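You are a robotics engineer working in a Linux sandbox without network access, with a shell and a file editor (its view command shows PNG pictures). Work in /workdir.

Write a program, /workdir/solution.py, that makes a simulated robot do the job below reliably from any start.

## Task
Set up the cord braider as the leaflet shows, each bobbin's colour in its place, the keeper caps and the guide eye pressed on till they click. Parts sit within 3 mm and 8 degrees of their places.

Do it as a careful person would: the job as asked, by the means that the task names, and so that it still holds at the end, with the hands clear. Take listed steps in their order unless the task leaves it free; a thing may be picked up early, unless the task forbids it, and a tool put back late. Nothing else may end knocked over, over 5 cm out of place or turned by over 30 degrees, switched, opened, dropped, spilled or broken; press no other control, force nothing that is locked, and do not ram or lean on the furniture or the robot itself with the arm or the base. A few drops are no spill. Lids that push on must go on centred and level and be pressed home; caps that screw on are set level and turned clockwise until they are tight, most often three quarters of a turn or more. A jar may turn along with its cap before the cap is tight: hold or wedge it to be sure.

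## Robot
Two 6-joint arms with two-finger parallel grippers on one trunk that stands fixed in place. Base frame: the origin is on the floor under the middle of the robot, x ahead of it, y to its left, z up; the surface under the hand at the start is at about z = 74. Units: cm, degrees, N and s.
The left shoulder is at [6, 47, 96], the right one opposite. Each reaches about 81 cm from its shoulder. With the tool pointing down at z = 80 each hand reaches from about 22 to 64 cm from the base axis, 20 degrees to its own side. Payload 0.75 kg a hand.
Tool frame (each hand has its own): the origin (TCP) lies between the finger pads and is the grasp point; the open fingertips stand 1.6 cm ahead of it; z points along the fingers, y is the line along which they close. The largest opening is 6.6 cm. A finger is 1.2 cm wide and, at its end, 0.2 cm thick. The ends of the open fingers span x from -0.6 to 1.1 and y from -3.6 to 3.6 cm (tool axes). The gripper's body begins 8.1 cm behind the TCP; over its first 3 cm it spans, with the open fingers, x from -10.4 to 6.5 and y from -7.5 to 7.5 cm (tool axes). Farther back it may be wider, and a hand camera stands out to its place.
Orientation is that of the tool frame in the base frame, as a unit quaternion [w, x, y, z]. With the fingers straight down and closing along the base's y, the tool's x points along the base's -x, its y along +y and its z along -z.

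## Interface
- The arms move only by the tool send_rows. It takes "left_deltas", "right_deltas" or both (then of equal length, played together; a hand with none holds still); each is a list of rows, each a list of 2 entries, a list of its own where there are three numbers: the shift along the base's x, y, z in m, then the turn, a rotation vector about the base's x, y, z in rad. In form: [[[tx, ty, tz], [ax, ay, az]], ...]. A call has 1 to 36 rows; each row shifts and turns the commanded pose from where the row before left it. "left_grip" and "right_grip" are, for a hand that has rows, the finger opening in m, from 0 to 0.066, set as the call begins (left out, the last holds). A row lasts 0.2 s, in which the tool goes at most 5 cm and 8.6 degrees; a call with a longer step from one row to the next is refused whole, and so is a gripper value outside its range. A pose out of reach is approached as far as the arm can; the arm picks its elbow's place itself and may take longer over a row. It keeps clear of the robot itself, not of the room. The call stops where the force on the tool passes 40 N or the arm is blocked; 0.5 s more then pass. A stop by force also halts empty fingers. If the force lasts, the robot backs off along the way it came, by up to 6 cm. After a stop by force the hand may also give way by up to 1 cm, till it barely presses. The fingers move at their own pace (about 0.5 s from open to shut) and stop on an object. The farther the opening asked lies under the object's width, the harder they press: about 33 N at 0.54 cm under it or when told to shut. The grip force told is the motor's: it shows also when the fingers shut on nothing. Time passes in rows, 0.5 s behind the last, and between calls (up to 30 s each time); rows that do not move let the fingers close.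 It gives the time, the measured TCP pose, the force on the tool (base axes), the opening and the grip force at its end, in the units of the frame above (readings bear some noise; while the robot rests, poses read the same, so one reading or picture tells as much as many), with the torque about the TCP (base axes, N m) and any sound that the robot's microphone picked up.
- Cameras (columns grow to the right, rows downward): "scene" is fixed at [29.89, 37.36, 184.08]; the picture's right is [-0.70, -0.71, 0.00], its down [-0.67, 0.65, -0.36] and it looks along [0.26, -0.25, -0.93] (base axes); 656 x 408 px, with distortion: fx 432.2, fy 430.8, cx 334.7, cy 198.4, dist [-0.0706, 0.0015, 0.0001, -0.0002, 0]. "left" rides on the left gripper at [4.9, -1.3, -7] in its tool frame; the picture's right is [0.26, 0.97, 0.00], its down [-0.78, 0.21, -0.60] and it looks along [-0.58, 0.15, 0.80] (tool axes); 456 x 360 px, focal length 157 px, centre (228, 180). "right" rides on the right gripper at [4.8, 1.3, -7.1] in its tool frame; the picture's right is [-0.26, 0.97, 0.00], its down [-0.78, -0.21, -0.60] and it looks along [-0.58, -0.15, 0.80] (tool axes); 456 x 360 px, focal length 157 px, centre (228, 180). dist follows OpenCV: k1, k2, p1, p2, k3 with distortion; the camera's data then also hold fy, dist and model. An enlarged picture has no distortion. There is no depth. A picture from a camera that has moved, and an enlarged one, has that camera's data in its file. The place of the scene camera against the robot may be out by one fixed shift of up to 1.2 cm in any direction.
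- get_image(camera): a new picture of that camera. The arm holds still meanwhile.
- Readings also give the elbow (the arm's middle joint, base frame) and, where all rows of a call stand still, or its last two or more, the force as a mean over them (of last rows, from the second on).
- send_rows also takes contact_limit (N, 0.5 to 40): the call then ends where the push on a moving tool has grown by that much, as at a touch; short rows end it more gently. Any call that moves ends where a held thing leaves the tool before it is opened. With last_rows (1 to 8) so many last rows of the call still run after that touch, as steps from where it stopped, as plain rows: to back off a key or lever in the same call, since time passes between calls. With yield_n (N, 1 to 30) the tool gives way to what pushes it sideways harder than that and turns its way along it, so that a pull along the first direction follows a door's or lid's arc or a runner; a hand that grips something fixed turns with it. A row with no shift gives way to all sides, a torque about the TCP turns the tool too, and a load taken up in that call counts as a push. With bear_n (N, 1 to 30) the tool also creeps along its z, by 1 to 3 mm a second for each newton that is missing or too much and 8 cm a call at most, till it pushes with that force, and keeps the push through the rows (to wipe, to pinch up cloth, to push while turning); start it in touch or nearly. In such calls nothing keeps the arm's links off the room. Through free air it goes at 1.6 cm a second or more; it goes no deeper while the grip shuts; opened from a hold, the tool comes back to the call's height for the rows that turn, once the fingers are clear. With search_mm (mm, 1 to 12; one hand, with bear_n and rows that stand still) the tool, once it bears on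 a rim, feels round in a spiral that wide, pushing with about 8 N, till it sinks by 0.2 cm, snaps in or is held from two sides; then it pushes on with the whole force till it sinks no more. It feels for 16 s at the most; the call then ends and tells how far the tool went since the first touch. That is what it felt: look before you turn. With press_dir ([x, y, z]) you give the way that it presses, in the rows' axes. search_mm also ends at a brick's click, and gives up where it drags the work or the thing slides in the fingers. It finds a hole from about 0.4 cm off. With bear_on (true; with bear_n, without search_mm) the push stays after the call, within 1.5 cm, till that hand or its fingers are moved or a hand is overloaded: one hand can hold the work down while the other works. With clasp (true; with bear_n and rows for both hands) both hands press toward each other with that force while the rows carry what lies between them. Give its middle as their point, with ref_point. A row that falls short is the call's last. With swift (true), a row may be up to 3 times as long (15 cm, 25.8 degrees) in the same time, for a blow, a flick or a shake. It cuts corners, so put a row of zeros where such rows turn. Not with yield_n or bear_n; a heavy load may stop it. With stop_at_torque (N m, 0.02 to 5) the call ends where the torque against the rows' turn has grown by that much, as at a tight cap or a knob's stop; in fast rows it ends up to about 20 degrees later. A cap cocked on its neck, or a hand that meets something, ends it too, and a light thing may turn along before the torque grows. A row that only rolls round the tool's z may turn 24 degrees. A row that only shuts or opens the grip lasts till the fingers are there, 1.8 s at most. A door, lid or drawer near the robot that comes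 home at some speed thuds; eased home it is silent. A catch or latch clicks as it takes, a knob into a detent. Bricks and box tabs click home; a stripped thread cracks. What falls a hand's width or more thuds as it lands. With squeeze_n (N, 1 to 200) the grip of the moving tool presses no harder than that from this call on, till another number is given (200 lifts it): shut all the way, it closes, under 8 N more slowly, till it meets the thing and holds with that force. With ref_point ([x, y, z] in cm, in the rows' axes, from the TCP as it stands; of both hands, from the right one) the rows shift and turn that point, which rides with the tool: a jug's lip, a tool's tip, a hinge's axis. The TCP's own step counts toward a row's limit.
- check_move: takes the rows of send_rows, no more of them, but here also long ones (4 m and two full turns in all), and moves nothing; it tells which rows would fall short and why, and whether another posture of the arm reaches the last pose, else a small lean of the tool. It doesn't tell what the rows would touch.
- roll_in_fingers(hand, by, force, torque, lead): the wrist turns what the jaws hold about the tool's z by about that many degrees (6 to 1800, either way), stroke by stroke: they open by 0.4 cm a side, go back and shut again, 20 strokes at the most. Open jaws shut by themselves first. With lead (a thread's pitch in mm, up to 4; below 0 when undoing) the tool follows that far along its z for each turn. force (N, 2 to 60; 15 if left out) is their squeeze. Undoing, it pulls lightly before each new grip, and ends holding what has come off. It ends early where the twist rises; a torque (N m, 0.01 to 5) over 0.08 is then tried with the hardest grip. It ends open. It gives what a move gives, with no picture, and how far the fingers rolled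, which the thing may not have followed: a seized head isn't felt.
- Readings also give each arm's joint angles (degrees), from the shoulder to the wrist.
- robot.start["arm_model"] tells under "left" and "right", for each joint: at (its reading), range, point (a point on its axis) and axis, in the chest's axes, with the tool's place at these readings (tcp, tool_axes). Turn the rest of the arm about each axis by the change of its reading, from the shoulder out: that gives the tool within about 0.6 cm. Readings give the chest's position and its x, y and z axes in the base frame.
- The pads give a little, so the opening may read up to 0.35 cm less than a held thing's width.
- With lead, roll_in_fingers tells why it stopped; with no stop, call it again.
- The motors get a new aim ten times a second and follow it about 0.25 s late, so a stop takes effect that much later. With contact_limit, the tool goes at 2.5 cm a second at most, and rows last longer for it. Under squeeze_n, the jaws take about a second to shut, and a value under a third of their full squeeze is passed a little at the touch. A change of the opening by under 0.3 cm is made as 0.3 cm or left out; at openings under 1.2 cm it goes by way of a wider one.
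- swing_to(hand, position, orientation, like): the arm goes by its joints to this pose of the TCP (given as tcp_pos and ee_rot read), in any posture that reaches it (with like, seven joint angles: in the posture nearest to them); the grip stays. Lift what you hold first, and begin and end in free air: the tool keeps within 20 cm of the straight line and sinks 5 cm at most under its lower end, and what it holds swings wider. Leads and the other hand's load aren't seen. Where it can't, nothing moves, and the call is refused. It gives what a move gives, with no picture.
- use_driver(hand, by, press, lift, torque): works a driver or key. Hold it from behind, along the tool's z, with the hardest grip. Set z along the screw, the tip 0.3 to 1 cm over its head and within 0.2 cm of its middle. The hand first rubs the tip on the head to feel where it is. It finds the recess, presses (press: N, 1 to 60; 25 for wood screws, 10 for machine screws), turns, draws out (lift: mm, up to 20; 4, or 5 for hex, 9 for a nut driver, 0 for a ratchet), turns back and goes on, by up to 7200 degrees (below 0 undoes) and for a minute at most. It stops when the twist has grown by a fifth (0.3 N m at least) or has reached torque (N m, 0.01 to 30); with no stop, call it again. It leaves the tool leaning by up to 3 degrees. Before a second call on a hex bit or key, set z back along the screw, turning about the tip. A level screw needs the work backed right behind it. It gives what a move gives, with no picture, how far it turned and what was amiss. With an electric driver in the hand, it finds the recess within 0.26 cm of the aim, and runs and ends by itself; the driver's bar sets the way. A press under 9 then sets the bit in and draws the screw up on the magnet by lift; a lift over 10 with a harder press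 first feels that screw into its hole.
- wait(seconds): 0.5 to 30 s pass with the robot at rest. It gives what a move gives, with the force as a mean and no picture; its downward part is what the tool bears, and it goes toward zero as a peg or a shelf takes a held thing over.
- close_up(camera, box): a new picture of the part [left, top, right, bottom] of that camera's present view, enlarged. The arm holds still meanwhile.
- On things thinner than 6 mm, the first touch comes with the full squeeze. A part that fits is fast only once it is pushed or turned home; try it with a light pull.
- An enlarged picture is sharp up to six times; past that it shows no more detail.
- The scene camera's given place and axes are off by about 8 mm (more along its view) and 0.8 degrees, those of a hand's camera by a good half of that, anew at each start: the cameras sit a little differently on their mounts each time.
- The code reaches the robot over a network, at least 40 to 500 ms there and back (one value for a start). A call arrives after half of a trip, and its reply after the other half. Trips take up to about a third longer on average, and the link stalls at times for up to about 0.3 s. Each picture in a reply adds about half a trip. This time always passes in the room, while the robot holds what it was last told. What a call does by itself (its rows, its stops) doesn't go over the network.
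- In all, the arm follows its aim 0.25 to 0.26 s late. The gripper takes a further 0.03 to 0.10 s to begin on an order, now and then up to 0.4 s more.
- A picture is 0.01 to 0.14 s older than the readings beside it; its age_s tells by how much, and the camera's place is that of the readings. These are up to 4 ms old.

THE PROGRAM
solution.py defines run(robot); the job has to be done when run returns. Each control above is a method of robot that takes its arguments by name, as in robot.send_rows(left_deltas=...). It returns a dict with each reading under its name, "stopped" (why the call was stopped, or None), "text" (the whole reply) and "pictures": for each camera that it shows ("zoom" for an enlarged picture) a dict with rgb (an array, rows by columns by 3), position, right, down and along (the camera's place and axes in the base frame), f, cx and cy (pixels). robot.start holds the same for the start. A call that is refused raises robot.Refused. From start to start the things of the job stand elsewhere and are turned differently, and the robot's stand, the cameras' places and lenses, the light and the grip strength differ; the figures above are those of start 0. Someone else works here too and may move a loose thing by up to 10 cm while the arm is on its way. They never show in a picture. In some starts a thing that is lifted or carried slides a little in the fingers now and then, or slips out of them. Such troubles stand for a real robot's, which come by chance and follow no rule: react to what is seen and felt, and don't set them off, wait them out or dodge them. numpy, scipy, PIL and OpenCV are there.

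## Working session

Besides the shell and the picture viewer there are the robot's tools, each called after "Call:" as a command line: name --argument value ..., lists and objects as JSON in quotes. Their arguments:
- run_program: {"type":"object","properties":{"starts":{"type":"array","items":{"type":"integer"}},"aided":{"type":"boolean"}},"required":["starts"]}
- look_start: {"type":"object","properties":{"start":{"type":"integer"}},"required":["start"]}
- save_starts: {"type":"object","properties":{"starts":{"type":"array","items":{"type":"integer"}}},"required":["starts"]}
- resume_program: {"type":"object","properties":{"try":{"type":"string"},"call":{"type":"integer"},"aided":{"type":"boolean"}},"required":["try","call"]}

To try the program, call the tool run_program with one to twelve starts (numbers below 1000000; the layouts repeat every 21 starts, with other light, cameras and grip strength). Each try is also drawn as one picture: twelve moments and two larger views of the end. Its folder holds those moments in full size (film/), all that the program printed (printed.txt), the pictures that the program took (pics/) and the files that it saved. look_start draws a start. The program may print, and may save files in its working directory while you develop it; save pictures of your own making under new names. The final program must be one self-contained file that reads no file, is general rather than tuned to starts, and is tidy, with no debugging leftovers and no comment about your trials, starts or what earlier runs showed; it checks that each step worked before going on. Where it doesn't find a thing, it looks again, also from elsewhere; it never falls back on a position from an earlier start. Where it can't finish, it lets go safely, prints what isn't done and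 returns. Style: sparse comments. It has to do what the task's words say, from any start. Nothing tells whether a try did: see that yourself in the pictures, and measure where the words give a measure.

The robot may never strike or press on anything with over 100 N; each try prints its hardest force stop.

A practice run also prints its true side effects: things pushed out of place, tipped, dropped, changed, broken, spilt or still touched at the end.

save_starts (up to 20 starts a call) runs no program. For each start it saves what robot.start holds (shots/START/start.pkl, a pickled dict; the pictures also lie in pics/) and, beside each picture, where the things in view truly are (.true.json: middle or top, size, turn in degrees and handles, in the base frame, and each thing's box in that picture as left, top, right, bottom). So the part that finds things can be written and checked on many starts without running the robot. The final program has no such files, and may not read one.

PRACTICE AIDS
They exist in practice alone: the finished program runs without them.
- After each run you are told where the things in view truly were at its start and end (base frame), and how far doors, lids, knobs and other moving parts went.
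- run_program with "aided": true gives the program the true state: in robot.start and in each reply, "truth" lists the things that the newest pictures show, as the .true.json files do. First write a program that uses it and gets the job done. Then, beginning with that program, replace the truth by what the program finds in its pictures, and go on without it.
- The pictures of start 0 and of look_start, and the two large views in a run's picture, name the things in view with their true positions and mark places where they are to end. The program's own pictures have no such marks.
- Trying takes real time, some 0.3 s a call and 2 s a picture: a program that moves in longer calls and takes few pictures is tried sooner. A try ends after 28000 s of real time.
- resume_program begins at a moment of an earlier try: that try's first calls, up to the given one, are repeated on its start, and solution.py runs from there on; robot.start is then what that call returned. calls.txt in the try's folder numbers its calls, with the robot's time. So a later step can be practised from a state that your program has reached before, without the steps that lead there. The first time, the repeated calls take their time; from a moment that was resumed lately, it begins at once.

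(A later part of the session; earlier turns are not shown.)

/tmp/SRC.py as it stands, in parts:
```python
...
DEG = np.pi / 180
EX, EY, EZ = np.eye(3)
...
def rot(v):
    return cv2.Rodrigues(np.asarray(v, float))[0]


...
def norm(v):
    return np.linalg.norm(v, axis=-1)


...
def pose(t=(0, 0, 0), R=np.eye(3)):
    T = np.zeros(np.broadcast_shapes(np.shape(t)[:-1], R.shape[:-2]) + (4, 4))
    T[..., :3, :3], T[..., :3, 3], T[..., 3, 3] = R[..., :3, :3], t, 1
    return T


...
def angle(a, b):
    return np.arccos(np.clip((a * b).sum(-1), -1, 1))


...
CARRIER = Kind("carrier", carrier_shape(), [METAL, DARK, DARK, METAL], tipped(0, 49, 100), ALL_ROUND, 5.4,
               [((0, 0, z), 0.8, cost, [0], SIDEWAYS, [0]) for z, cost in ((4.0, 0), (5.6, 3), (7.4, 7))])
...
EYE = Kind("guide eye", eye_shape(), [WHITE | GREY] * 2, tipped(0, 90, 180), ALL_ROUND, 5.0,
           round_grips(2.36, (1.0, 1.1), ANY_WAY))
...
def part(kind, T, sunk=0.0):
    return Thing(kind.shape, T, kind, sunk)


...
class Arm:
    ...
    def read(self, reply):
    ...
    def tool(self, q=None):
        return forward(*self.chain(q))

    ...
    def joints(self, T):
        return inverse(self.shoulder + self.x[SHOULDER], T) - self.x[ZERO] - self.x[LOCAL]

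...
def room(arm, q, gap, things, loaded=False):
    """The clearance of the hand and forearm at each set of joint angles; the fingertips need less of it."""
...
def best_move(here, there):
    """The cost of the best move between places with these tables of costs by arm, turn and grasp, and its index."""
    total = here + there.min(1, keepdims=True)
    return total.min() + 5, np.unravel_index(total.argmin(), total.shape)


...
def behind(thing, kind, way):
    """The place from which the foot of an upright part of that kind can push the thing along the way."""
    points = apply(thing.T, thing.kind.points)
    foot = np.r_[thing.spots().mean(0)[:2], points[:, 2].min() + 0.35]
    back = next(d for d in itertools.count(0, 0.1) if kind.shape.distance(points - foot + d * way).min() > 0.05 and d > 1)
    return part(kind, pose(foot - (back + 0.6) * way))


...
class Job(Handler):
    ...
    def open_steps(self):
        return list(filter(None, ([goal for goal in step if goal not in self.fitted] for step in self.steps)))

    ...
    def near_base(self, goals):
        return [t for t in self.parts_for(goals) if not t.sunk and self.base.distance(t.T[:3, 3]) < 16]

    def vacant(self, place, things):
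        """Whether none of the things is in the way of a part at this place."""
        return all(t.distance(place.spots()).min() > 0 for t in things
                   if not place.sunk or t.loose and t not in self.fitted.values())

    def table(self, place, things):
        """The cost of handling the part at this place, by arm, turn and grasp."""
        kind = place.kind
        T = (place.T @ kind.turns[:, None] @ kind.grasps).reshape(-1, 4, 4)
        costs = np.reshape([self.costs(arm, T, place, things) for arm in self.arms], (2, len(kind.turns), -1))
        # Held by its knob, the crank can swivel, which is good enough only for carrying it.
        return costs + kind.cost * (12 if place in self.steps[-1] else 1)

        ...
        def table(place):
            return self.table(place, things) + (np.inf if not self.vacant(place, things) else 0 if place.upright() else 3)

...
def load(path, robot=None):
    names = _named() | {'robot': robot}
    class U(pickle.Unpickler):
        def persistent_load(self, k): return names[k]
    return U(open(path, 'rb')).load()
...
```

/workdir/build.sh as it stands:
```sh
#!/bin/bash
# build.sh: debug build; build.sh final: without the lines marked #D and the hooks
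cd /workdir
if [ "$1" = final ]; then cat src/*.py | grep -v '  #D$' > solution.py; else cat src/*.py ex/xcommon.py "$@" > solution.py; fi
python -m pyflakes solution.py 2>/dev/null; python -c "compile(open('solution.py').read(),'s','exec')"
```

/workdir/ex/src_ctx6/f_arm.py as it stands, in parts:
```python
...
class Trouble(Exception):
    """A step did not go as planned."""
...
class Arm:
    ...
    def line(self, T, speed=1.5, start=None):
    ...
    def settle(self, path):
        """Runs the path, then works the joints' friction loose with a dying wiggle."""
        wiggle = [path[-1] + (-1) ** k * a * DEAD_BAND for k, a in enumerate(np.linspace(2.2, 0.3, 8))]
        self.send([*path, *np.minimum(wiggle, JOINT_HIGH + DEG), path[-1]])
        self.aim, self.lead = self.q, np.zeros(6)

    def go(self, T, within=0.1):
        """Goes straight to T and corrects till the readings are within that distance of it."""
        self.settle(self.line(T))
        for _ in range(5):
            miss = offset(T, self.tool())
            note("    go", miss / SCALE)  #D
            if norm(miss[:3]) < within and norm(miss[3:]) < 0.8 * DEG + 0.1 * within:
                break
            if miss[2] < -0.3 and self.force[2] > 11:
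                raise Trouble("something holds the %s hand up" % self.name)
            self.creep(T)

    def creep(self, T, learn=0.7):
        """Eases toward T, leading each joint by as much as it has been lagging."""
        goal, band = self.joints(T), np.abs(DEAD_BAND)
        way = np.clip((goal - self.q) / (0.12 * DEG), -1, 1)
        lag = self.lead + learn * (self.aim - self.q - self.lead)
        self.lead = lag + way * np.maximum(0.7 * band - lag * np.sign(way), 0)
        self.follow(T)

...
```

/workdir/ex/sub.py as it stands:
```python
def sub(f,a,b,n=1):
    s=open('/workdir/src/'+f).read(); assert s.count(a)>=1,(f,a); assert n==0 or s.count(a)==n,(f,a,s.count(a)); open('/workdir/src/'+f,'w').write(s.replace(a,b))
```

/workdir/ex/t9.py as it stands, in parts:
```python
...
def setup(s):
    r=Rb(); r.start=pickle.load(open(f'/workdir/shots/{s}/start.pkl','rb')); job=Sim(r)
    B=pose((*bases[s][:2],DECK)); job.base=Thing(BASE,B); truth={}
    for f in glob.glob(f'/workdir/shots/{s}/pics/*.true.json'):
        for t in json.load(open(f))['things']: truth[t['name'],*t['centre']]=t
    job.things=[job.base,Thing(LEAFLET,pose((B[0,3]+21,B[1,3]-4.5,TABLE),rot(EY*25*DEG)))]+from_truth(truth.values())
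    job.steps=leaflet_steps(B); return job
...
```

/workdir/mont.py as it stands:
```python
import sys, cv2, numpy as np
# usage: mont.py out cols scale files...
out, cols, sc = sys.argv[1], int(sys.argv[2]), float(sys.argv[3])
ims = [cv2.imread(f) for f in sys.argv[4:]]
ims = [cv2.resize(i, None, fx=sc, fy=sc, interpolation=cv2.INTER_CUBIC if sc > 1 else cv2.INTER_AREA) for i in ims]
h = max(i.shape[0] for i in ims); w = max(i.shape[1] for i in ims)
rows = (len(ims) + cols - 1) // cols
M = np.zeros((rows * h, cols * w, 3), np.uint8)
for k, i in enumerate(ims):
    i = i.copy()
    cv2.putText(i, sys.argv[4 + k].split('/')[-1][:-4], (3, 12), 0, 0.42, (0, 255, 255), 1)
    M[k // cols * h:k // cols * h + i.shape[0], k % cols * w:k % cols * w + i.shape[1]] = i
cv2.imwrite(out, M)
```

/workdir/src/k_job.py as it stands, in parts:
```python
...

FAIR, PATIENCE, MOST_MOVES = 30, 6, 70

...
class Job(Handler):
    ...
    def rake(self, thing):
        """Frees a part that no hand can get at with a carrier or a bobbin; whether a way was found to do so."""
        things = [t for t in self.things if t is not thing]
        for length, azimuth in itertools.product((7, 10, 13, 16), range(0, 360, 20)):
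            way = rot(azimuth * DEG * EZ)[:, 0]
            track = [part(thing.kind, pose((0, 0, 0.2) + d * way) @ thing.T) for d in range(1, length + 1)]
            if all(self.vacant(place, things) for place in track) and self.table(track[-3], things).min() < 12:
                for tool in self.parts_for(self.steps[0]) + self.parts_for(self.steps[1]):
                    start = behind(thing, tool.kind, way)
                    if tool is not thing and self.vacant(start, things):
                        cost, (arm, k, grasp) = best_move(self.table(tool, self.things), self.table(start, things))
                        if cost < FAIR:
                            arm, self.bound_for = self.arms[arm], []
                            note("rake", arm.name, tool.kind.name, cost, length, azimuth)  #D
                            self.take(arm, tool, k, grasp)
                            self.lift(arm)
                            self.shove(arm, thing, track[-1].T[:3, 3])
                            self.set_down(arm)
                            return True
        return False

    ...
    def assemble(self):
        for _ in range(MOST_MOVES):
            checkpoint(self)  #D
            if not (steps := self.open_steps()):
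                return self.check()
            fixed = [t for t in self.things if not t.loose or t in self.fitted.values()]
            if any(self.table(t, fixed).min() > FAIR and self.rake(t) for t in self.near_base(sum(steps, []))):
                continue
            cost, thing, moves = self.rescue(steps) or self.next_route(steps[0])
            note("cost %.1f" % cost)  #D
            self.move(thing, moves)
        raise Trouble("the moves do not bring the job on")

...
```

Call:
run_program --starts '[89,90,92,95,97,100,101,103]'

```text
start 89: the program ran to its end; ended at 1392 s after 691 calls; force stops 0; side effects: none; picture: runs/024_start89/film.png
truly, at the start (base frame, cm): bobbin carrier middle [35.7, 11.7, 78.7], turned -39.0 degrees; red cord bobbin middle [39.1, -17.0, 76.6], turned 92.0 degrees; bobbin carrier middle [62.2, 17.9, 78.7], turned 103.0 degrees; gold cord bobbin middle [44.3, -23.9, 76.6], turned -87.0 degrees; bobbin carrier middle [30.8, 26.3, 78.7], turned 167.0 degrees; red cord bobbin middle [31.2, -8.1, 76.6], turned -151.0 degrees; bobbin carrier middle [27.7, 38.2, 78.7], turned -111.0 degrees; blue cord bobbin middle [64.3, 5.4, 76.6], turned -118.0 degrees; guide arch middle [62.1, 37.1, 81.4], turned -93.0 degrees; hand crank middle [63.4, -8.6, 78.5], turned -99.0 degrees; keeper cap middle [28.8, 0.3, 74.7], turned -166.0 degrees; keeper cap middle [38.4, -25.9, 74.7], turned 15.0 degrees; keeper cap middle [56.9, -20.4, 74.7], turned 2.0 degrees; ceramic guide eye middle [62.7, -22.2, 74.9], turned -20.0 degrees; carrier holder middle [45.2, 39.0, 75.1], turned -90.0 degrees
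truly, at the end (base frame, cm): bobbin carrier middle [44.5, 16.4, 81.8], turned 12.0 degrees; red cord bobbin middle [44.4, 16.5, 82.8], turned 82.0 degrees; bobbin carrier middle [53.3, 7.6, 81.8], turned 85.0 degrees; gold cord bobbin middle [44.5, 7.7, 82.8], turned -121.0 degrees; bobbin carrier middle [53.3, 16.4, 81.8], turned 107.0 degrees; red cord bobbin middle [53.3, 7.6, 82.8], turned -130.0 degrees; bobbin carrier middle [44.5, 7.6, 81.8], turned -151.0 degrees; blue cord bobbin middle [53.3, 16.4, 82.8], turned -157.0 degrees; guide arch middle [48.9, 12.0, 85.5], turned -90.0 degrees; hand crank middle [46.5, -4.4, 80.4], turned 180.0 degrees; keeper cap middle [53.3, 16.4, 86.2], turned -95.0 degrees; keeper cap middle [53.3, 7.6, 86.2], turned 25.0 degrees; keeper cap middle [44.5, 16.4, 86.2], turned 47.0 degrees; keeper cap middle [44.5, 7.6, 86.2], turned 11.0 degrees; ceramic guide eye middle [48.9, 12.0, 92.4], turned 86.0 degrees; carrier holder middle [45.2, 39.0, 75.1], turned -90.0 degrees
The braider is set up.
TROUBLE the fingers did not close on the guide eye t 1102.5

start 90: the program ran to its end; ended at 1129 s after 527 calls; force stops 0; side effects: none; picture: runs/024_start90/film.png
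truly, at the start (base frame, cm): bobbin carrier middle [34.1, 26.9, 78.7], turned -5.0 degrees; red cord bobbin middle [33.7, -14.4, 76.6], turned -76.0 degrees; bobbin carrier middle [37.0, 8.2, 78.7], turned -141.0 degrees; gold cord bobbin middle [50.5, -21.1, 76.6], turned 65.0 degrees; bobbin carrier middle [30.8, 13.6, 78.7], turned 7.0 degrees; red cord bobbin middle [41.3, -14.6, 76.6], turned 171.0 degrees; bobbin carrier middle [45.0, 50.3, 78.7], turned 128.0 degrees; blue cord bobbin middle [63.6, -13.1, 76.6], turned -141.0 degrees; guide arch middle [62.2, 38.0, 81.4], turned -67.0 degrees; hand crank middle [62.8, -29.5, 78.5], turned -105.0 degrees; keeper cap middle [34.7, -6.7, 74.7], turned 106.0 degrees; keeper cap middle [24.8, -22.4, 74.7], turned 0.0 degrees; keeper cap middle [49.5, -28.2, 74.7], turned -10.0 degrees; keeper cap middle [51.5, -44.6, 74.7], turned 137.0 degrees; ceramic guide eye middle [59.1, -4.2, 74.9], turned 43.0 degrees; carrier holder middle [45.2, 34.0, 75.1], turned -90.0 degrees
truly, at the end (base frame, cm): bobbin carrier middle [44.5, 2.7, 81.8], turned -15.0 degrees; red cord bobbin middle [44.5, 11.4, 82.8], turned -17.0 degrees; bobbin carrier middle [53.3, 2.6, 81.8], turned 170.0 degrees; gold cord bobbin middle [44.5, 2.7, 82.8], turned 64.0 degrees; bobbin carrier middle [44.4, 11.4, 81.8], turned 45.0 degrees; red cord bobbin middle [53.2, 2.7, 82.8], turned 100.0 degrees; bobbin carrier middle [53.3, 11.4, 81.8], turned 109.0 degrees; blue cord bobbin middle [53.2, 11.4, 82.8], turned -117.0 degrees; guide arch middle [48.9, 7.0, 85.5], turned -90.0 degrees; hand crank middle [62.8, -29.5, 78.5], turned -105.0 degrees; keeper cap middle [53.3, 11.4, 86.2], turned 121.0 degrees; keeper cap middle [44.4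, 11.4, 86.2], turned 24.0 degrees; keeper cap middle [53.3, 2.6, 86.2], turned 79.0 degrees; keeper cap middle [44.5, 2.7, 86.2], turned -149.0 degrees; ceramic guide eye middle [59.6, -3.2, 75.0], turned 48.0 degrees
Stopped: no hand can bring the guide eye to its place. Not done: guide eye, crank.
TROUBLE the fingers did not close on the guide eye t 123.1
TROUBLE no hand can bring the guide eye to its place t 1102.6
TROUBLE no hand can bring the guide eye to its place t 1115.4
TROUBLE no hand can bring the guide eye to its place t 1118.7
TROUBLE no hand can bring the guide eye to its place t 1122.0
TROUBLE no hand can bring the guide eye to its place t 1125.3
TROUBLE no hand can bring the guide eye to its place t 1128.6

start 92: the program ran to its end; ended at 1175 s after 506 calls; force stops 0; side effects: none; picture: runs/024_start92/film.png
truly, at the start (base frame, cm): bobbin carrier middle [53.0, 43.6, 78.7], turned 91.0 degrees; red cord bobbin middle [70.5, -31.3, 76.6], turned 120.0 degrees; bobbin carrier middle [27.6, 10.1, 78.7], turned -152.0 degrees; gold cord bobbin middle [31.2, -14.6, 76.6], turned -51.0 degrees; bobbin carrier middle [35.0, 7.4, 78.7], turned -66.0 degrees; red cord bobbin middle [42.4, -23.4, 76.6], turned -86.0 degrees; bobbin carrier middle [47.3, 15.8, 78.7], turned -112.0 degrees; blue cord bobbin middle [28.2, -7.6, 76.6], turned -157.0 degrees; guide arch middle [60.2, 27.4, 81.4], turned -112.0 degrees; hand crank middle [54.3, -31.9, 78.5], turned -106.0 degrees; keeper cap middle [67.4, -37.6, 74.7], turned -157.0 degrees; keeper cap middle [67.0, -22.8, 74.7], turned -8.0 degrees; keeper cap middle [66.4, -12.6, 74.7], turned -127.0 degrees; keeper cap middle [34.1, -22.2, 74.7], turned -172.0 degrees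; ceramic guide eye middle [36.0, -25.8, 74.9], turned 157.0 degrees; carrier holder middle [45.2, 29.0, 75.1], turned -90.0 degrees
truly, at the end (base frame, cm): bobbin carrier middle [53.3, 6.4, 81.8], turned 22.0 degrees; red cord bobbin middle [44.5, 6.4, 82.8], turned -179.0 degrees; bobbin carrier middle [44.5, -2.4, 81.8], turned -120.0 degrees; gold cord bobbin middle [44.5, -2.4, 82.8], turned -121.0 degrees; bobbin carrier middle [53.3, -2.4, 81.8], turned -126.0 degrees; red cord bobbin middle [53.3, -2.4, 82.8], turned -136.0 degrees; bobbin carrier middle [44.5, 6.4, 81.8], turned -22.0 degrees; blue cord bobbin middle [53.2, 6.4, 82.8], turned -88.0 degrees; guide arch middle [48.9, 2.0, 85.5], turned 90.0 degrees; hand crank middle [46.5, -14.4, 80.4], turned 180.0 degrees; keeper cap middle [53.3, -2.4, 86.2], turned -98.0 degrees; keeper cap middle [44.5, 6.4, 86.2], turned 24.0 degrees; keeper cap middle [53.3, 6.4, 86.2], turned -127.0 degrees; keeper cap middle [44.5, -2.4, 86.2], turned 139.0 degrees; ceramic guide eye middle [48.9, 2.0, 92.4], turned 109.0 degrees
The braider is set up.

start 95: the program ran to its end; ended at 1207 s after 582 calls; force stops 0; side effects: none; picture: runs/024_start95/film.png
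truly, at the start (base frame, cm): bobbin carrier middle [29.4, 11.5, 78.7], turned -66.0 degrees; red cord bobbin middle [23.9, -34.2, 76.6], turned -71.0 degrees; bobbin carrier middle [60.5, 5.5, 78.7], turned -121.0 degrees; gold cord bobbin middle [64.4, -11.2, 76.6], turned 154.0 degrees; bobbin carrier middle [61.4, 11.5, 78.7], turned -96.0 degrees; red cord bobbin middle [33.7, -37.4, 76.6], turned 92.0 degrees; bobbin carrier middle [61.0, 17.2, 78.7], turned -15.0 degrees; blue cord bobbin middle [44.0, -48.4, 76.6], turned -141.0 degrees; guide arch middle [60.8, 33.2, 81.4], turned -96.0 degrees; hand crank middle [54.9, -28.5, 78.5], turned -91.0 degrees; keeper cap middle [67.0, -25.4, 74.7], turned 161.0 degrees; keeper cap middle [35.1, -31.1, 74.7], turned -58.0 degrees; keeper cap middle [55.5, -38.8, 74.7], turned 157.0 degrees; keeper cap middle [27.0, -12.2, 74.7], turned -115.0 degrees; ceramic guide eye middle [36.7, -23.0, 74.9], turned -162.0 degrees; carrier holder middle [45.2, 29.0, 75.1], turned -90.0 degrees
truly, at the end (base frame, cm): bobbin carrier middle [53.3, 6.5, 81.8], turned -20.0 degrees; red cord bobbin middle [53.2, -2.4, 82.8], turned -155.0 degrees; bobbin carrier middle [53.3, -2.4, 81.8], turned -156.0 degrees; gold cord bobbin middle [44.5, -2.3, 82.8], turned 174.0 degrees; bobbin carrier middle [44.5, -2.4, 81.8], turned -125.0 degrees; red cord bobbin middle [44.6, 6.4, 82.8], turned 42.0 degrees; bobbin carrier middle [44.5, 6.4, 81.8], turned -134.0 degrees; blue cord bobbin middle [53.3, 6.5, 82.8], turned 20.0 degrees; guide arch middle [48.9, 2.0, 85.5], turned -90.0 degrees; hand crank middle [46.5, -14.4, 80.4], turned -180.0 degrees; keeper cap middle [44.5, 6.4, 86.2], turned 172.0 degrees; keeper cap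 middle [44.5, -2.4, 86.2], turned -87.0 degrees; keeper cap middle [53.3, -2.4, 86.2], turned 156.0 degrees; keeper cap middle [53.3, 6.5, 86.2], turned -120.0 degrees; ceramic guide eye middle [48.9, 2.0, 92.4], turned 118.0 degrees
The braider is set up.
TROUBLE the keeper cap is not where it was t 809.5

start 97: the program ran to its end; ended at 1164 s after 563 calls; force stops 0; side effects: none; picture: runs/024_start97/film.png
truly, at the start (base frame, cm): bobbin carrier middle [29.3, 6.3, 78.7], turned 4.0 degrees; red cord bobbin middle [66.3, -36.1, 76.6], turned 178.0 degrees; bobbin carrier middle [65.6, 12.4, 78.7], turned -119.0 degrees; gold cord bobbin middle [50.5, -29.6, 76.6], turned -66.0 degrees; bobbin carrier middle [27.6, 17.6, 78.7], turned 95.0 degrees; red cord bobbin middle [30.1, -38.3, 76.6], turned 148.0 degrees; bobbin carrier middle [55.2, 38.3, 78.7], turned -18.0 degrees; blue cord bobbin middle [48.8, -44.4, 76.6], turned 113.0 degrees; guide arch middle [63.6, 32.9, 81.4], turned -78.0 degrees; hand crank middle [57.7, -31.3, 78.5], turned -90.0 degrees; keeper cap middle [31.1, -13.2, 74.7], turned -101.0 degrees; keeper cap middle [33.8, -22.5, 74.7], turned -57.0 degrees; keeper cap middle [29.9, -26.9, 74.7], turned 83.0 degrees; keeper cap middle [29.2, -31.3, 74.7], turned 12.0 degrees; ceramic guide eye middle [34.9, -29.5, 74.9], turned -31.0 degrees; crank holder middle [57.7, -30.3, 75.8], turned -90.0 degrees
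truly, at the end (base frame, cm): bobbin carrier middle [44.5, -2.4, 81.8], turned -18.0 degrees; red cord bobbin middle [44.6, 6.5, 82.8], turned -153.0 degrees; bobbin carrier middle [53.3, -2.4, 81.8], turned -165.0 degrees; gold cord bobbin middle [44.4, -2.5, 82.8], turned -46.0 degrees; bobbin carrier middle [44.5, 6.4, 81.8], turned 177.0 degrees; red cord bobbin middle [53.3, -2.4, 82.8], turned -122.0 degrees; bobbin carrier middle [53.3, 6.4, 81.8], turned -66.0 degrees; blue cord bobbin middle [53.3, 6.4, 82.8], turned 54.0 degrees; guide arch middle [48.9, 2.0, 85.5], turned -90.0 degrees; hand crank middle [46.5, -14.4, 80.4], turned -180.0 degrees; keeper cap middle [53.3, 6.4, 86.2], turned -91.0 degrees; keeper cap middle [53.3, -2.4, 86.2], turned 3.0 degrees; keeper cap middle [44.5, -2.4, 86.2], turned 154.0 degrees; keeper cap middle [44.5, 6.4, 86.2], turned -79.0 degrees; ceramic guide eye middle [48.9, 2.0, 92.4], turned 46.0 degrees
The braider is set up.
TROUBLE the guide eye is not where it was t 965.1

start 100: the program ran to its end; ended at 1255 s after 605 calls; force stops 0; side effects: none; picture: runs/024_start100/film.png
truly, at the start (base frame, cm): bobbin carrier middle [34.9, 30.3, 78.7], turned -66.0 degrees; red cord bobbin middle [37.7, -20.6, 76.6], turned 129.0 degrees; bobbin carrier middle [39.1, 19.3, 78.7], turned 172.0 degrees; gold cord bobbin middle [33.1, -5.1, 76.6], turned -79.0 degrees; bobbin carrier middle [57.2, 14.4, 78.7], turned -1.0 degrees; red cord bobbin middle [63.3, -8.7, 76.6], turned -72.0 degrees; bobbin carrier middle [58.5, 4.0, 78.7], turned 48.0 degrees; blue cord bobbin middle [34.6, -27.2, 76.6], turned -102.0 degrees; guide arch middle [60.7, 30.2, 81.4], turned -97.0 degrees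; hand crank middle [59.1, -35.8, 78.5], turned -77.0 degrees; keeper cap middle [46.5, -36.7, 74.7], turned 110.0 degrees; keeper cap middle [63.6, -17.2, 74.7], turned -140.0 degrees; keeper cap middle [40.5, -36.0, 74.7], turned -53.0 degrees; keeper cap middle [58.8, -23.3, 74.7], turned 178.0 degrees; ceramic guide eye middle [32.7, -12.1, 74.9], turned 86.0 degrees; crank holder middle [58.8, -34.8, 75.8], turned -77.0 degrees
truly, at the end (base frame, cm): bobbin carrier middle [44.5, 6.4, 81.8], turned -74.0 degrees; red cord bobbin middle [53.3, -2.4, 82.8], turned 90.0 degrees; bobbin carrier middle [53.3, 6.4, 81.8], turned -150.0 degrees; gold cord bobbin middle [44.5, -2.5, 82.8], turned -40.0 degrees; bobbin carrier middle [44.5, -2.4, 81.8], turned -90.0 degrees; red cord bobbin middle [44.5, 6.5, 82.8], turned -52.0 degrees; bobbin carrier middle [53.3, -2.4, 81.8], turned -25.0 degrees; blue cord bobbin middle [53.3, 6.4, 82.8], turned -74.0 degrees; guide arch middle [48.9, 2.0, 85.5], turned -90.0 degrees; hand crank middle [46.5, -14.4, 80.4], turned 180.0 degrees; keeper cap middle [53.3, -2.4, 86.2], turned 92.0 degrees; keeper cap middle [53.3, 6.4, 86.2], turned -90.0 degrees; keeper cap middle [44.5, -2.4, 86.2], turned -70.0 degrees; keeper cap middle [44.5, 6.4, 86.2], turned 178.0 degrees; ceramic guide eye middle [48.9, 2.0, 92.4], turned 92.0 degrees
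The braider is set up.

start 101: the program ran to its end; ended at 1475 s after 640 calls; force stops 0; side effects: none; picture: runs/024_start101/film.png
truly, at the start (base frame, cm): bobbin carrier middle [48.5, 19.8, 78.7], turned 139.0 degrees; red cord bobbin middle [36.8, -36.4, 76.6], turned 59.0 degrees; bobbin carrier middle [34.3, 23.6, 78.7], turned 77.0 degrees; gold cord bobbin middle [59.6, -37.1, 76.6], turned 156.0 degrees; bobbin carrier middle [54.2, 23.2, 78.7], turned -91.0 degrees; red cord bobbin middle [70.4, -23.9, 76.6], turned -22.0 degrees; bobbin carrier middle [69.8, 35.3, 78.7], turned -42.0 degrees; blue cord bobbin middle [51.8, -50.0, 76.6], turned 121.0 degrees; guide arch middle [61.5, 34.4, 81.4], turned -89.0 degrees; hand crank middle [62.7, -26.3, 78.5], turned -90.0 degrees; keeper cap middle [52.7, -29.7, 74.7], turned 152.0 degrees; keeper cap middle [34.2, -8.7, 74.7], turned 130.0 degrees; keeper cap middle [52.1, -16.5, 74.7], turned 39.0 degrees; keeper cap middle [56.5, -18.5, 74.7], turned 40.0 degrees; ceramic guide eye middle [54.2, -34.3, 74.9], turned -85.0 degrees; crank holder middle [62.7, -25.3, 75.8], turned -90.0 degrees
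truly, at the end (base frame, cm): bobbin carrier middle [49.5, 2.6, 81.8], turned 179.0 degrees; red cord bobbin middle [49.5, 11.4, 82.8], turned 165.0 degrees; bobbin carrier middle [49.5, 11.4, 81.8], turned 105.0 degrees; gold cord bobbin middle [49.5, 2.6, 82.8], turned 166.0 degrees; bobbin carrier middle [58.3, 2.6, 81.8], turned -93.0 degrees; red cord bobbin middle [58.4, 2.6, 82.8], turned -38.0 degrees; bobbin carrier middle [58.3, 11.4, 81.8], turned -42.0 degrees; blue cord bobbin middle [58.3, 11.3, 82.8], turned -146.0 degrees; guide arch middle [53.9, 7.0, 85.5], turned -90.0 degrees; hand crank middle [51.5, -9.4, 80.4], turned 180.0 degrees; keeper cap middle [49.5, 11.4, 86.2], turned -69.0 degrees; keeper cap middle [58.3, 11.4, 86.2], turned -146.0 degrees; keeper cap middle [58.3, 2.6, 86.2], turned -40.0 degrees; keeper cap middle [49.5, 2.6, 86.2], turned 30.0 degrees; ceramic guide eye middle [53.9, 7.0, 92.4], turned 7.0 degrees
The braider is set up.

start 103: the program ran to its end; ended at 1381 s after 601 calls; force stops 0; side effects: none; picture: runs/024_start103/film.png
truly, at the start (base frame, cm): bobbin carrier middle [57.6, 17.2, 78.7], turned 172.0 degrees; red cord bobbin middle [43.0, -40.2, 76.6], turned 43.0 degrees; bobbin carrier middle [45.9, 19.5, 78.7], turned 24.0 degrees; gold cord bobbin middle [33.6, -6.7, 76.6], turned -156.0 degrees; bobbin carrier middle [64.4, 26.2, 78.7], turned -158.0 degrees; red cord bobbin middle [47.4, -28.2, 76.6], turned 155.0 degrees; bobbin carrier middle [27.6, 4.8, 78.7], turned 178.0 degrees; blue cord bobbin middle [65.8, -18.9, 76.6], turned -54.0 degrees; guide arch middle [56.2, 34.1, 81.4], turned -92.0 degrees; hand crank middle [63.5, -35.1, 78.5], turned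 -57.0 degrees; keeper cap middle [46.2, -53.0, 74.7], turned -68.0 degrees; keeper cap middle [34.4, -32.8, 74.7], turned -5.0 degrees; keeper cap middle [67.6, -31.1, 74.7], turned 64.0 degrees; keeper cap middle [27.3, -36.8, 74.7], turned 107.0 degrees; ceramic guide eye middle [65.5, -29.6, 74.9], turned 71.0 degrees; arch holder middle [56.2, 34.1, 76.0], turned -92.0 degrees
truly, at the end (base frame, cm): red cord bobbin middle [44.5, 6.4, 82.8], turned 1.0 degrees; bobbin carrier middle [44.5, -2.4, 81.8], turned 21.0 degrees; gold cord bobbin middle [44.6, -2.4, 82.8], turned 173.0 degrees; bobbin carrier middle [44.5, 6.4, 81.8], turned -111.0 degrees; red cord bobbin middle [53.3, -2.4, 82.8], turned 121.0 degrees; blue cord bobbin middle [53.3, 6.4, 82.8], turned -66.0 degrees; guide arch middle [48.9, 2.0, 85.5], turned 90.0 degrees; hand crank middle [46.5, -14.4, 80.4], turned -180.0 degrees; keeper cap middle [44.5, 6.4, 86.2], turned 50.0 degrees; keeper cap middle [53.3, -2.4, 86.2], turned -91.0 degrees; keeper cap middle [44.5, -2.4, 86.2], turned 179.0 degrees; keeper cap middle [53.3, 6.4, 86.2], turned 164.0 degrees; ceramic guide eye middle [48.9, 2.0, 92.4], turned 64.0 degrees
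The braider is set up.
```

```bash
cd /workdir; sed -n '/^CK/,$p' runs/024_start90/notes.txt | head -30 | cut -c1-150; echo; grep -B22 -A3 "^TROUBLE" runs/024_start89/notes.txt | grep -v "  go"| cut -c1-150; grep -c "draw out" runs/024*/notes.txt
```

```text
CK 33
cost 43.6
right guide eye [59.08 -3.98 74.04] -> [33.51  1.51 74.  ] lean 32 t 77.6
 sight #0 0.84 202 own 0.99 [-0.11  0.17  0.32 -0.51  1.19  0.03]
    go [ 0.1   0.07  0.65  0.46 -0.04 -0.34]
    go [-0.01 -0.13 -0.41 -0.41  0.19 -0.04]
 sight #1 0.80 150 own 1.00 [ 0.05 -0.01 -0.16 -0.29  0.55 -0.09]
    go [-0.02  0.24  0.14  0.14 -0.01  0.1 ]
 sight #2 0.89 148 own 0.66 [-0.06 -0.    0.03 -0.24  1.01 -0.2 ]
    go [-0.09 -0.03 -0.38 -0.05 -0.04  0.24]
    go [-0.24 -0.02 -0.21 -0.46  0.44  0.17]
    go [-0.25  0.1  -0.18 -0.34  0.41  0.22]
    go [-0.23  0.12 -0.18 -0.58  0.12  0.29]
    go [-0.24  0.13 -0.21 -0.12  0.4  -0.02]
 at grasp [ 0.15 -0.2   0.29  0.01  0.16 -0.49]
 gap 0.0 2.36
TROUBLE the fingers did not close on the guide eye t 123.1
LOOK 1 missing [] tipped [('guide eye', array([58.93, -3.56, 75.19]), np.float64(-0.05))] t 133.8
LOOK 2 missing ['guide eye'] tipped [] t 145.8
CK 70
cost 6.8
left carrier [37.14  8.62 73.95] -> [53.34  2.87 77.  ] lean 20 t 152.0
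 sight #3 0.86 360 own 0.89 [-0.07  0.08  0.02  0.4   0.4   0.06]
    go [ 0.16 -0.14 -0.14  0.01 -0.17 -0.18]
 sight #4 0.85 352 own 0.87 [-0.    0.01  0.01  0.04  0.11  0.02]
    go [-0.04 -0.05  0.25 -0.21  0.19 -0.07]
 sight #5 0.78 349 own 0.88 [ 0.03 -0.02 -0.02 -0.18  0.12  0.04]
    go [ 0.09  0.06 -0.03 -0.05 -0.34  0.06]
 at grasp [-0.09 -0.06  0.03  0.05  0.34 -0.06]
 gap 0.66 0.8

   creep [ 0.06 -0.02  3.36] rot 0.2 aim [-0.04  0.2  -0.57] F [ 2.26 -1.85 -1.04] gap 2.75
   enter [0.05 0.05 1.84] rot 0.3 aim [-0.08  0.11 -0.6 ] F [ 1.65 -1.42 -1.46] gap 2.75
   home [ 0.13  0.01 -0.05] rot 0.6 aim [-0.18  0.17 -1.21] F [0.3  0.71 6.25] gap 2.75
   relaxed [ 0.07  0.06 -0.04] rot 0.4 aim [-0.11  0.11 -0.52] F [-3.07  2.34 -2.06] gap 2.75
 base 0.97 150 [ 0.01 -0.05  0.04 -0.11 -0.05  0.05]
 sight #93 0.96 167 own 1.00 [ 0.04  0.05 -0.11 -0.    0.   -0.03]
CK 513
cost 11.8
right guide eye [ 62.03 -23.56  74.03] -> [26.01  9.01 74.  ] lean 13 t 1067.7
 sight #94 0.80 285 own 0.99 [ 0.05  0.11  0.5   0.96  1.07 -0.  ]
 sight #95 0.78 283 own 0.99 [ 0.04 -0.07 -0.08 -0.09  0.28 -0.04]
 sight #96 0.78 274 own 0.99 [ 0.01  0.02 -0.    0.06  0.16 -0.07]
 at grasp [-0.01  0.06  0.37  0.2  -0.08 -0.08]
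 gap 0.0 2.36
TROUBLE the fingers did not close on the guide eye t 1102.5
LOOK 1 missing [] tipped [] t 1109.3
CK 544
cost 12.0
runs/024_start100/notes.txt:2
runs/024_start101/notes.txt:1
runs/024_start103/notes.txt:1
runs/024_start89/notes.txt:0
runs/024_start90/notes.txt:0
runs/024_start92/notes.txt:0
runs/024_start95/notes.txt:0
runs/024_start97/notes.txt:0
```

```bash
cd /workdir; grep -B10 "^TROUBLE" runs/024_start89/notes.txt | cut -c1-100; for f in runs/02[34]*/notes.txt; do awk '/^(left|right) /{k=substr($2,1,3) substr($3,1,1)} /^ at grasp/{gsub(/[][]/," "); if ($5>0.15||$5<-0.15) printf "%s:%s ",k,$5; n++} END{print n}' $f; done; grep -h "draw out" runs/024*/notes.txt; python mont.py pics/m.png 4 0.7 runs/024_start90/dbg00{0,2}.jpg runs/024_start89/dbg09{4,6}.jpg
```

```text
    go [-0.12 -0.19 -0.51 -0.31  0.6   0.22]
    go [-0.03  0.01 -0.2  -0.02  0.02  0.14]
 sight #96 0.78 274 own 0.99 [ 0.01  0.02 -0.    0.06  0.16 -0.07]
    go [ 0.18  0.3   0.53  0.39 -0.57  0.02]
    go [-0.13 -0.   -0.17 -0.15 -0.06  0.09]
    go [-0.16 -0.05 -0.23 -0.21  0.08  0.07]
    go [-0.23 -0.09 -0.21 -0.17  0.54 -0.06]
    go [ 0.29  0.08  0.01  0.01 -0.43  0.04]
 at grasp [-0.01  0.06  0.37  0.2  -0.08 -0.08]
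 gap 0.0 2.36
TROUBLE the fingers did not close on the guide eye t 1102.5
guia:-0.35 17
17
car[:0.16 23
20
blub:-0.64 golb:0.35 redb:-0.39 keec:-0.26 20
golb:-0.17 16
car[:0.54 guie:0.18 17
redb:0.23 keec:0.25 19
17
guie:0.37 21
guie:0.29 16
15
car[:0.94 17
15
 draw out [1. 0. 0.] -0.654772568733776 0.7
 draw out [0. 1. 0.] -0.7892716636265931 0.7
 draw out [0.5  0.87 0.  ] 0.06791506564851524 0.7
 draw out [1. 0. 0.] 0.243981096828487 0.7
```

View /workdir/pics/m.png

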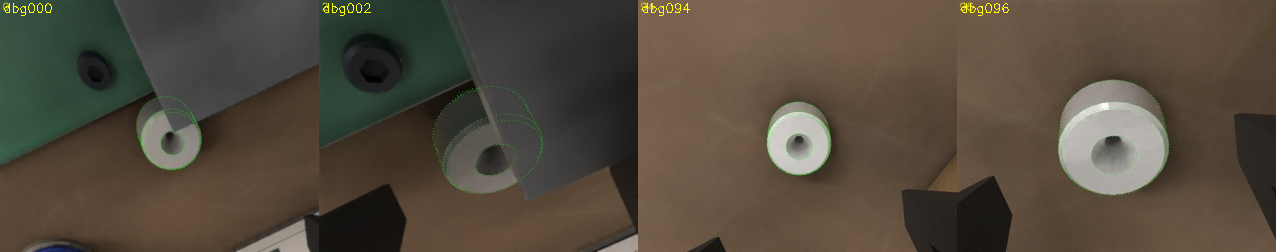

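```bash
cd /workdir; cat > ex/t22.py <<'E'
exec(open('/workdir/ex/t9.py').read().split("if __name__")[0])
def show(job,tag):
    fixed=[t for t in job.things if not t.loose or t in job.fitted.values()]; out=[]
    for t in job.near_base(sum(job.open_steps(),[])):
        tb=job.table(t,fixed); c=tb.min()
        if c>7:
            a,k,g=np.unravel_index(tb.argmin(),tb.shape); T=t.T@t.kind.turns[k]@t.kind.grasps[g]; arm=job.arms[a]
            out.append('%s(%.0f,%.0f,%.1f) c%.0f clear %.2f lean %.0f'%(t.kind.name.split()[-1][:3],*t.T[:3,3],c,room(arm,arm.joints(T[None]),t.kind.opening,fixed+[t])[0],angle(T[:3,2],-EZ)/DEG))
    if out: print(tag,*out)
if __name__=='__main__':
  for n in (33,70): show(load('/workdir/runs/024_start90/ck%d.pkl'%n),n)
  for s in range(20): show(setup(s),s)
E
python ex/t22.py; grep "^cost\|^left\|^right\|^rake\|LOOK" runs/024_start90/notes.txt | cut -c1-110 | tail -n +5 | head -12
```

```text
33 eye(59,-4,74.0) c29 clear -0.08 lean 32
70 eye(59,-4,75.2) cinf clear nan lean 87
3 cap(62,2,74.0) cinf clear nan lean 180
6 eye(59,-4,74.0) c30 clear 0.04 lean 35
7 bob(66,3,74.0) c15 clear 0.93 lean 52
LOOK 2 missing ['guide eye'] tipped [] t 145.8
cost 6.8
left carrier [37.14  8.62 73.95] -> [53.34  2.87 77.  ] lean 20 t 152.0
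cost 5.3
left carrier [45.49 50.7  73.98] -> [53.42 11.67 77.  ] lean 4 t 226.8
cost 5.2
left carrier [34.33 27.3  73.98] -> [44.54  2.95 77.  ] lean 4 t 293.3
cost 5.2
left carrier [30.93 14.08 73.96] -> [44.62 11.75 77.  ] lean 1 t 357.3
cost 12.5
right blue bobbin [ 63.51 -12.92  74.04] -> [33.5   1.52 74.  ] lean 24 t 414.5
left blue bobbin [33.57  1.64 74.1 ] -> [53.42 11.67 80.2 ] lean 8 t 487.0
```

```bash
cd /workdir; cat > ex/t23.py <<'E'
exec(open('/workdir/ex/t22.py').read().split("\nif __name__")[0])
for n in (33,70):
    self=load('/workdir/runs/024_start90/ck%d.pkl'%n); thing=next(t for t in self.things if t.kind is EYE); print(self.base.T[:3,3],thing.T[:3,3],thing.T[:3,2])
    things = [t for t in self.things if t is not thing]
    for length, azimuth in itertools.product((7, 10, 13, 16), range(0, 360, 20)):
        way = rot(azimuth * DEG * EZ)[:, 0]
        track = [part(thing.kind, pose((0, 0, 0.2) + d * way) @ thing.T) for d in range(1, length + 1)]
        if all(self.vacant(place, things) for place in track):
            c=self.table(track[-3], things).min()
            if c<25:
                start=behind(thing,CARRIER,way); print(length,azimuth,'%.0f'%c,self.vacant(start,things),'%.0f'%self.table(start,things).min(),end=' | ')
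    print()
E
python ex/t23.py
```

```text
[48.98  7.31 78.6 ] [59.08 -3.98 74.04] [-0.01 -0.01  1.  ]
7 0 13 False 3 | 7 280 1 True 3 | 7 300 3 False 2 | 7 320 7 False 2 | 7 340 8 False 2 | 10 80 10 True 1 | 10 280 1 True 3 | 10 320 4 False 2 | 10 340 19 False 2 | 13 60 21 False 1 | 13 80 8 True 1 | 13 280 1 True 3 | 16 60 8 False 1 | 16 80 2 True 1 | 
[48.98  7.31 78.6 ] [58.93 -3.56 75.19] [ 0.73  0.68 -0.05]
7 280 14 True 2 | 
```

```bash
cd /workdir; for f in runs/02[34]*/notes.txt; do awk '/^(left|right) /{k=$0} /^ sight/{s=""} /^    go/{t=$0; gsub(/[][]/," ",t); split(t,a," "); s=s" | "a[2]" "a[3]" "a[4]} /^ at grasp/{gsub(/[][]/," "); if ($5>0.3||$5<-0.3) {gsub(/ +/," ",k); print substr(k,1,38),s,"=>",$3,$4,$5}}' $f; done; cat runs/02[34]*/notes.txt | awk '/^ sight/{n=0} /^    go/{n++} /^ at grasp/{h[n]++} END{for(i in h) print i,h[i]}'
```

```text
left guide arch [67.02 33.05 74.41] ->  | -0.18 0.02 -0.03 | 0. 0.03 0.22 | 0.16 0.06 0.22 | 0.22 0.09 0.08 | -0.09 0.05 -0.1 => -0.15 -0.03 -0.35
left blue bobbin [62.3 3.51 74.08] ->   | -0.11 0.25 -0.35 | 0.16 -0.11 0.07 | -0.06 -0.08 -0.22 | -0.1 0.13 -0.29 | -0.24 -0.06 -0.19 => -0.31 0.33 -0.64
left gold bobbin [60.56 13.22 74.05] -  | 0.27 -0.24 0.87 | -0.14 0.05 -0.59 | -0.15 0.12 -0.19 | 0.2 -0.1 0.04 | -0.01 0.07 -0.27 => 0.3 -0.14 0.35
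left red bobbin [38.9 -4.81 74.1 ] ->   | 0.1 -0.25 0.74 | -0.16 0.07 -0.68 | -0.1 0.12 -0.36 | -0.16 0.21 -0.15 | 0.24 -0.15 -0.04 => -0.15 0.12 -0.39
left carrier [57.54 13.7 73.96] -> [44  | 0.37 -0.33 1.02 | -0.06 0.04 -0.35 | -0.13 0.23 -0.38 | -0.1 0.2 -0.31 | -0.04 0.13 0.07 => 0.14 -0.15 0.54
right guide eye [ 62.03 -23.56 74.03]   | 0.18 0.3 0.53 | -0.13 -0. -0.17 | -0.16 -0.05 -0.23 | -0.23 -0.09 -0.21 | 0.29 0.08 0.01 => -0.01 0.06 0.37
left carrier [61.3 12.35 73.99] -> [44  | 0.11 -0.01 0.1 | -0.13 0.18 -0.61 | 0.08 0.14 -0.09 | -0.14 0.16 -0.27 | 0.04 0.05 0.23 => 0.21 -0.19 0.94
1 77
2 67
3 37
4 31
5 38
```

```bash
cd /workdir; cat > /tmp/e.py <<'E'
exec(open('/workdir/ex/sub.py').read())
sub('f_arm.py','''        """Goes straight to T and corrects till the readings are within that distance of it."""
        self.settle(self.line(T))
        for _ in range(5):
''','''        """Goes straight to T and corrects till the readings are about within that distance of it."""
        self.settle(self.line(T))
        for allowed in within + 0.001 * np.arange(16) ** 2:
''')
sub('f_arm.py','''            if norm(miss[:3]) < within and norm(miss[3:]) < 0.8 * DEG + 0.1 * within:
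                break
            if miss[2] < -0.3 and self.force[2] > 11:
                raise Trouble("something holds the %s hand up" % self.name)
            self.creep(T)
''','''            if norm(miss[:3]) < allowed and norm(miss[3:]) < 0.8 * DEG + 0.1 * allowed:
                return
            if miss[2] < -0.3 and self.force[2] > 11:
                break
            self.creep(T)
        raise Trouble("something holds the %s hand back" % self.name)
''')
sub('f_arm.py','def go(self, T, within=0.1):','def go(self, T, within):')
sub('k_job.py','FAIR, PATIENCE, MOST_MOVES = 30, 6, 70','FAIR, TIGHT, PATIENCE, MOST_MOVES = 30, 18, 6, 70')
sub('k_job.py','self.table(track[-3], things).min() < 12:','self.table(track[-3], things).min() < TIGHT - 3:')
sub('k_job.py','self.table(t, fixed).min() > FAIR and','self.table(t, fixed).min() > TIGHT and')
E
python /tmp/e.py; ./build.sh; timeout 500 python ex/sim.py 6 3 2>&1 | cut -c1-700
```

```text
6 [49.1  7.2]  141s OK ('rake', 'left', 'carrier', np.float64(10.897459469530125), 7, 280) (' shove', array([59.1, -4.2, 74. ]), array([ 1.22, -6.89,  0.  ])) 
  TROUBLE no straight way for the left hand
 ('rake', 'right', 'carrier', np.float64(10.01898360549002), 7, 280) (' shove', array([59.1, -4.2, 74. ]), array([ 1.22, -6.89,  0.  ])) (' shove', array([59.41, -5.97, 74.  ]), array([ 0.9 , -5.12,  0.  ])) (' shove', array([59.73, -7.75, 74.  ]), array([ 0.59, -3.35,  0.  ])) (' shove', array([60.04, -9.52, 74.  ]), array([ 0.28, -1.58,  0.  ])) (' shove', array([ 60.35, -11.29,  74.  ]), array([-0.03,  0.2 ,  0.  ])) |5 L:carr |5 L:carr |12 R:bobb>tbl L:bobb |10 R:bobb |7 L:bobb |6 R:bobb |12 R:cap>tbl L:cap |14 R:cap [8: at 54,3 lean 32 elbow 42 clear 1.5] |8 R:cap |6 L:cap |6 L:arch |13 R:eye>tbl L:eye |11 R:cran
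3 [49.7  1.7]  151s OK ('rake', 'left', 'carrier', np.float64(18.49383332653897), 10, 80) [10: at 64,17 lean 52 elbow 46 clear 0.8] (' shove', array([61.6 ,  2.  , 73.95]), array([1.74, 9.85, 0.  ])) (' shove', array([61.91,  3.77, 73.95]), array([1.42, 8.08, 0.  ])) (' shove', array([62.23,  5.55, 73.95]), array([1.11, 6.3 , 0.  ])) (' shove', array([62.54,  7.32, 73.95]), array([0.8 , 4.53, 0.  ])) (' shove', array([62.85,  9.09, 73.95]), array([0.49, 2.76, 0.  ])) (' shove', array([63.16, 10.86, 73.95]), array([0.17, 0.98, 0.  ])) [6: at 54,6 lean 52 elbow 53 clear 1.6] |18 L:cap>tbl [12: at 63,11 lean 28 elbow 44 clear 0.3] |16 L:carr [10: at 69,25 lean 24 elbow 40 clear 0.7] |11 L:carr 
```

```bash
cd /workdir; cat > /tmp/e.py <<'E'
exec(open('/workdir/ex/sub.py').read())
sub('k_job.py','''                    start = behind(thing, tool.kind, way)
                    if tool is not thing and self.vacant(start, things):
                        cost, (arm, k, grasp) = best_move(self.table(tool, self.things), self.table(start, things))
''','''                    start, end = (behind(place, tool.kind, way) for place in (thing, track[-1]))
                    if tool is not thing and self.vacant(start, things):
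                        pushing = np.maximum(*(self.table(place, things).min(1, keepdims=True) for place in (start, end)))
                        cost, (arm, k, grasp) = best_move(self.table(tool, self.things), pushing)
''')
E
python /tmp/e.py; ./build.sh; (timeout 500 python ex/sim.py 6 2>&1 | cut -c1-200) & (timeout 500 python ex/sim.py 3 2>&1 | cut -c1-200); wait
```

```text
3 [49.7  1.7]  159s OK ('rake', 'left', 'carrier', np.float64(18.71008446803372), 10, 80) [10: at 64,17 lean 52 elbow 46 clear 0.8] (' shove', array([61.6 ,  2.  , 73.95]), array([1.74, 9.85, 0.  ])) 
6 [49.1  7.2]  163s OK ('rake', 'right', 'carrier', np.float64(10.01898360549002), 7, 280) (' shove', array([59.1, -4.2, 74. ]), array([ 1.22, -6.89,  0.  ])) (' shove', array([59.41, -5.97, 74.  ]), 
  TROUBLE the carrier cannot be brought to its place as it is held
 |5 L:carr |5 L:carr |5 L:carr |12 R:bobb>tbl L:bobb |10 R:bobb |7 L:bobb |6 R:bobb |12 R:cap>tbl L:cap |14 R:cap [8: at 54,3 lean 32 elbow 42 clear 1.5] |8 R:cap |6 L:cap |6 L:arch |13 R:eye>tbl L:ey
```

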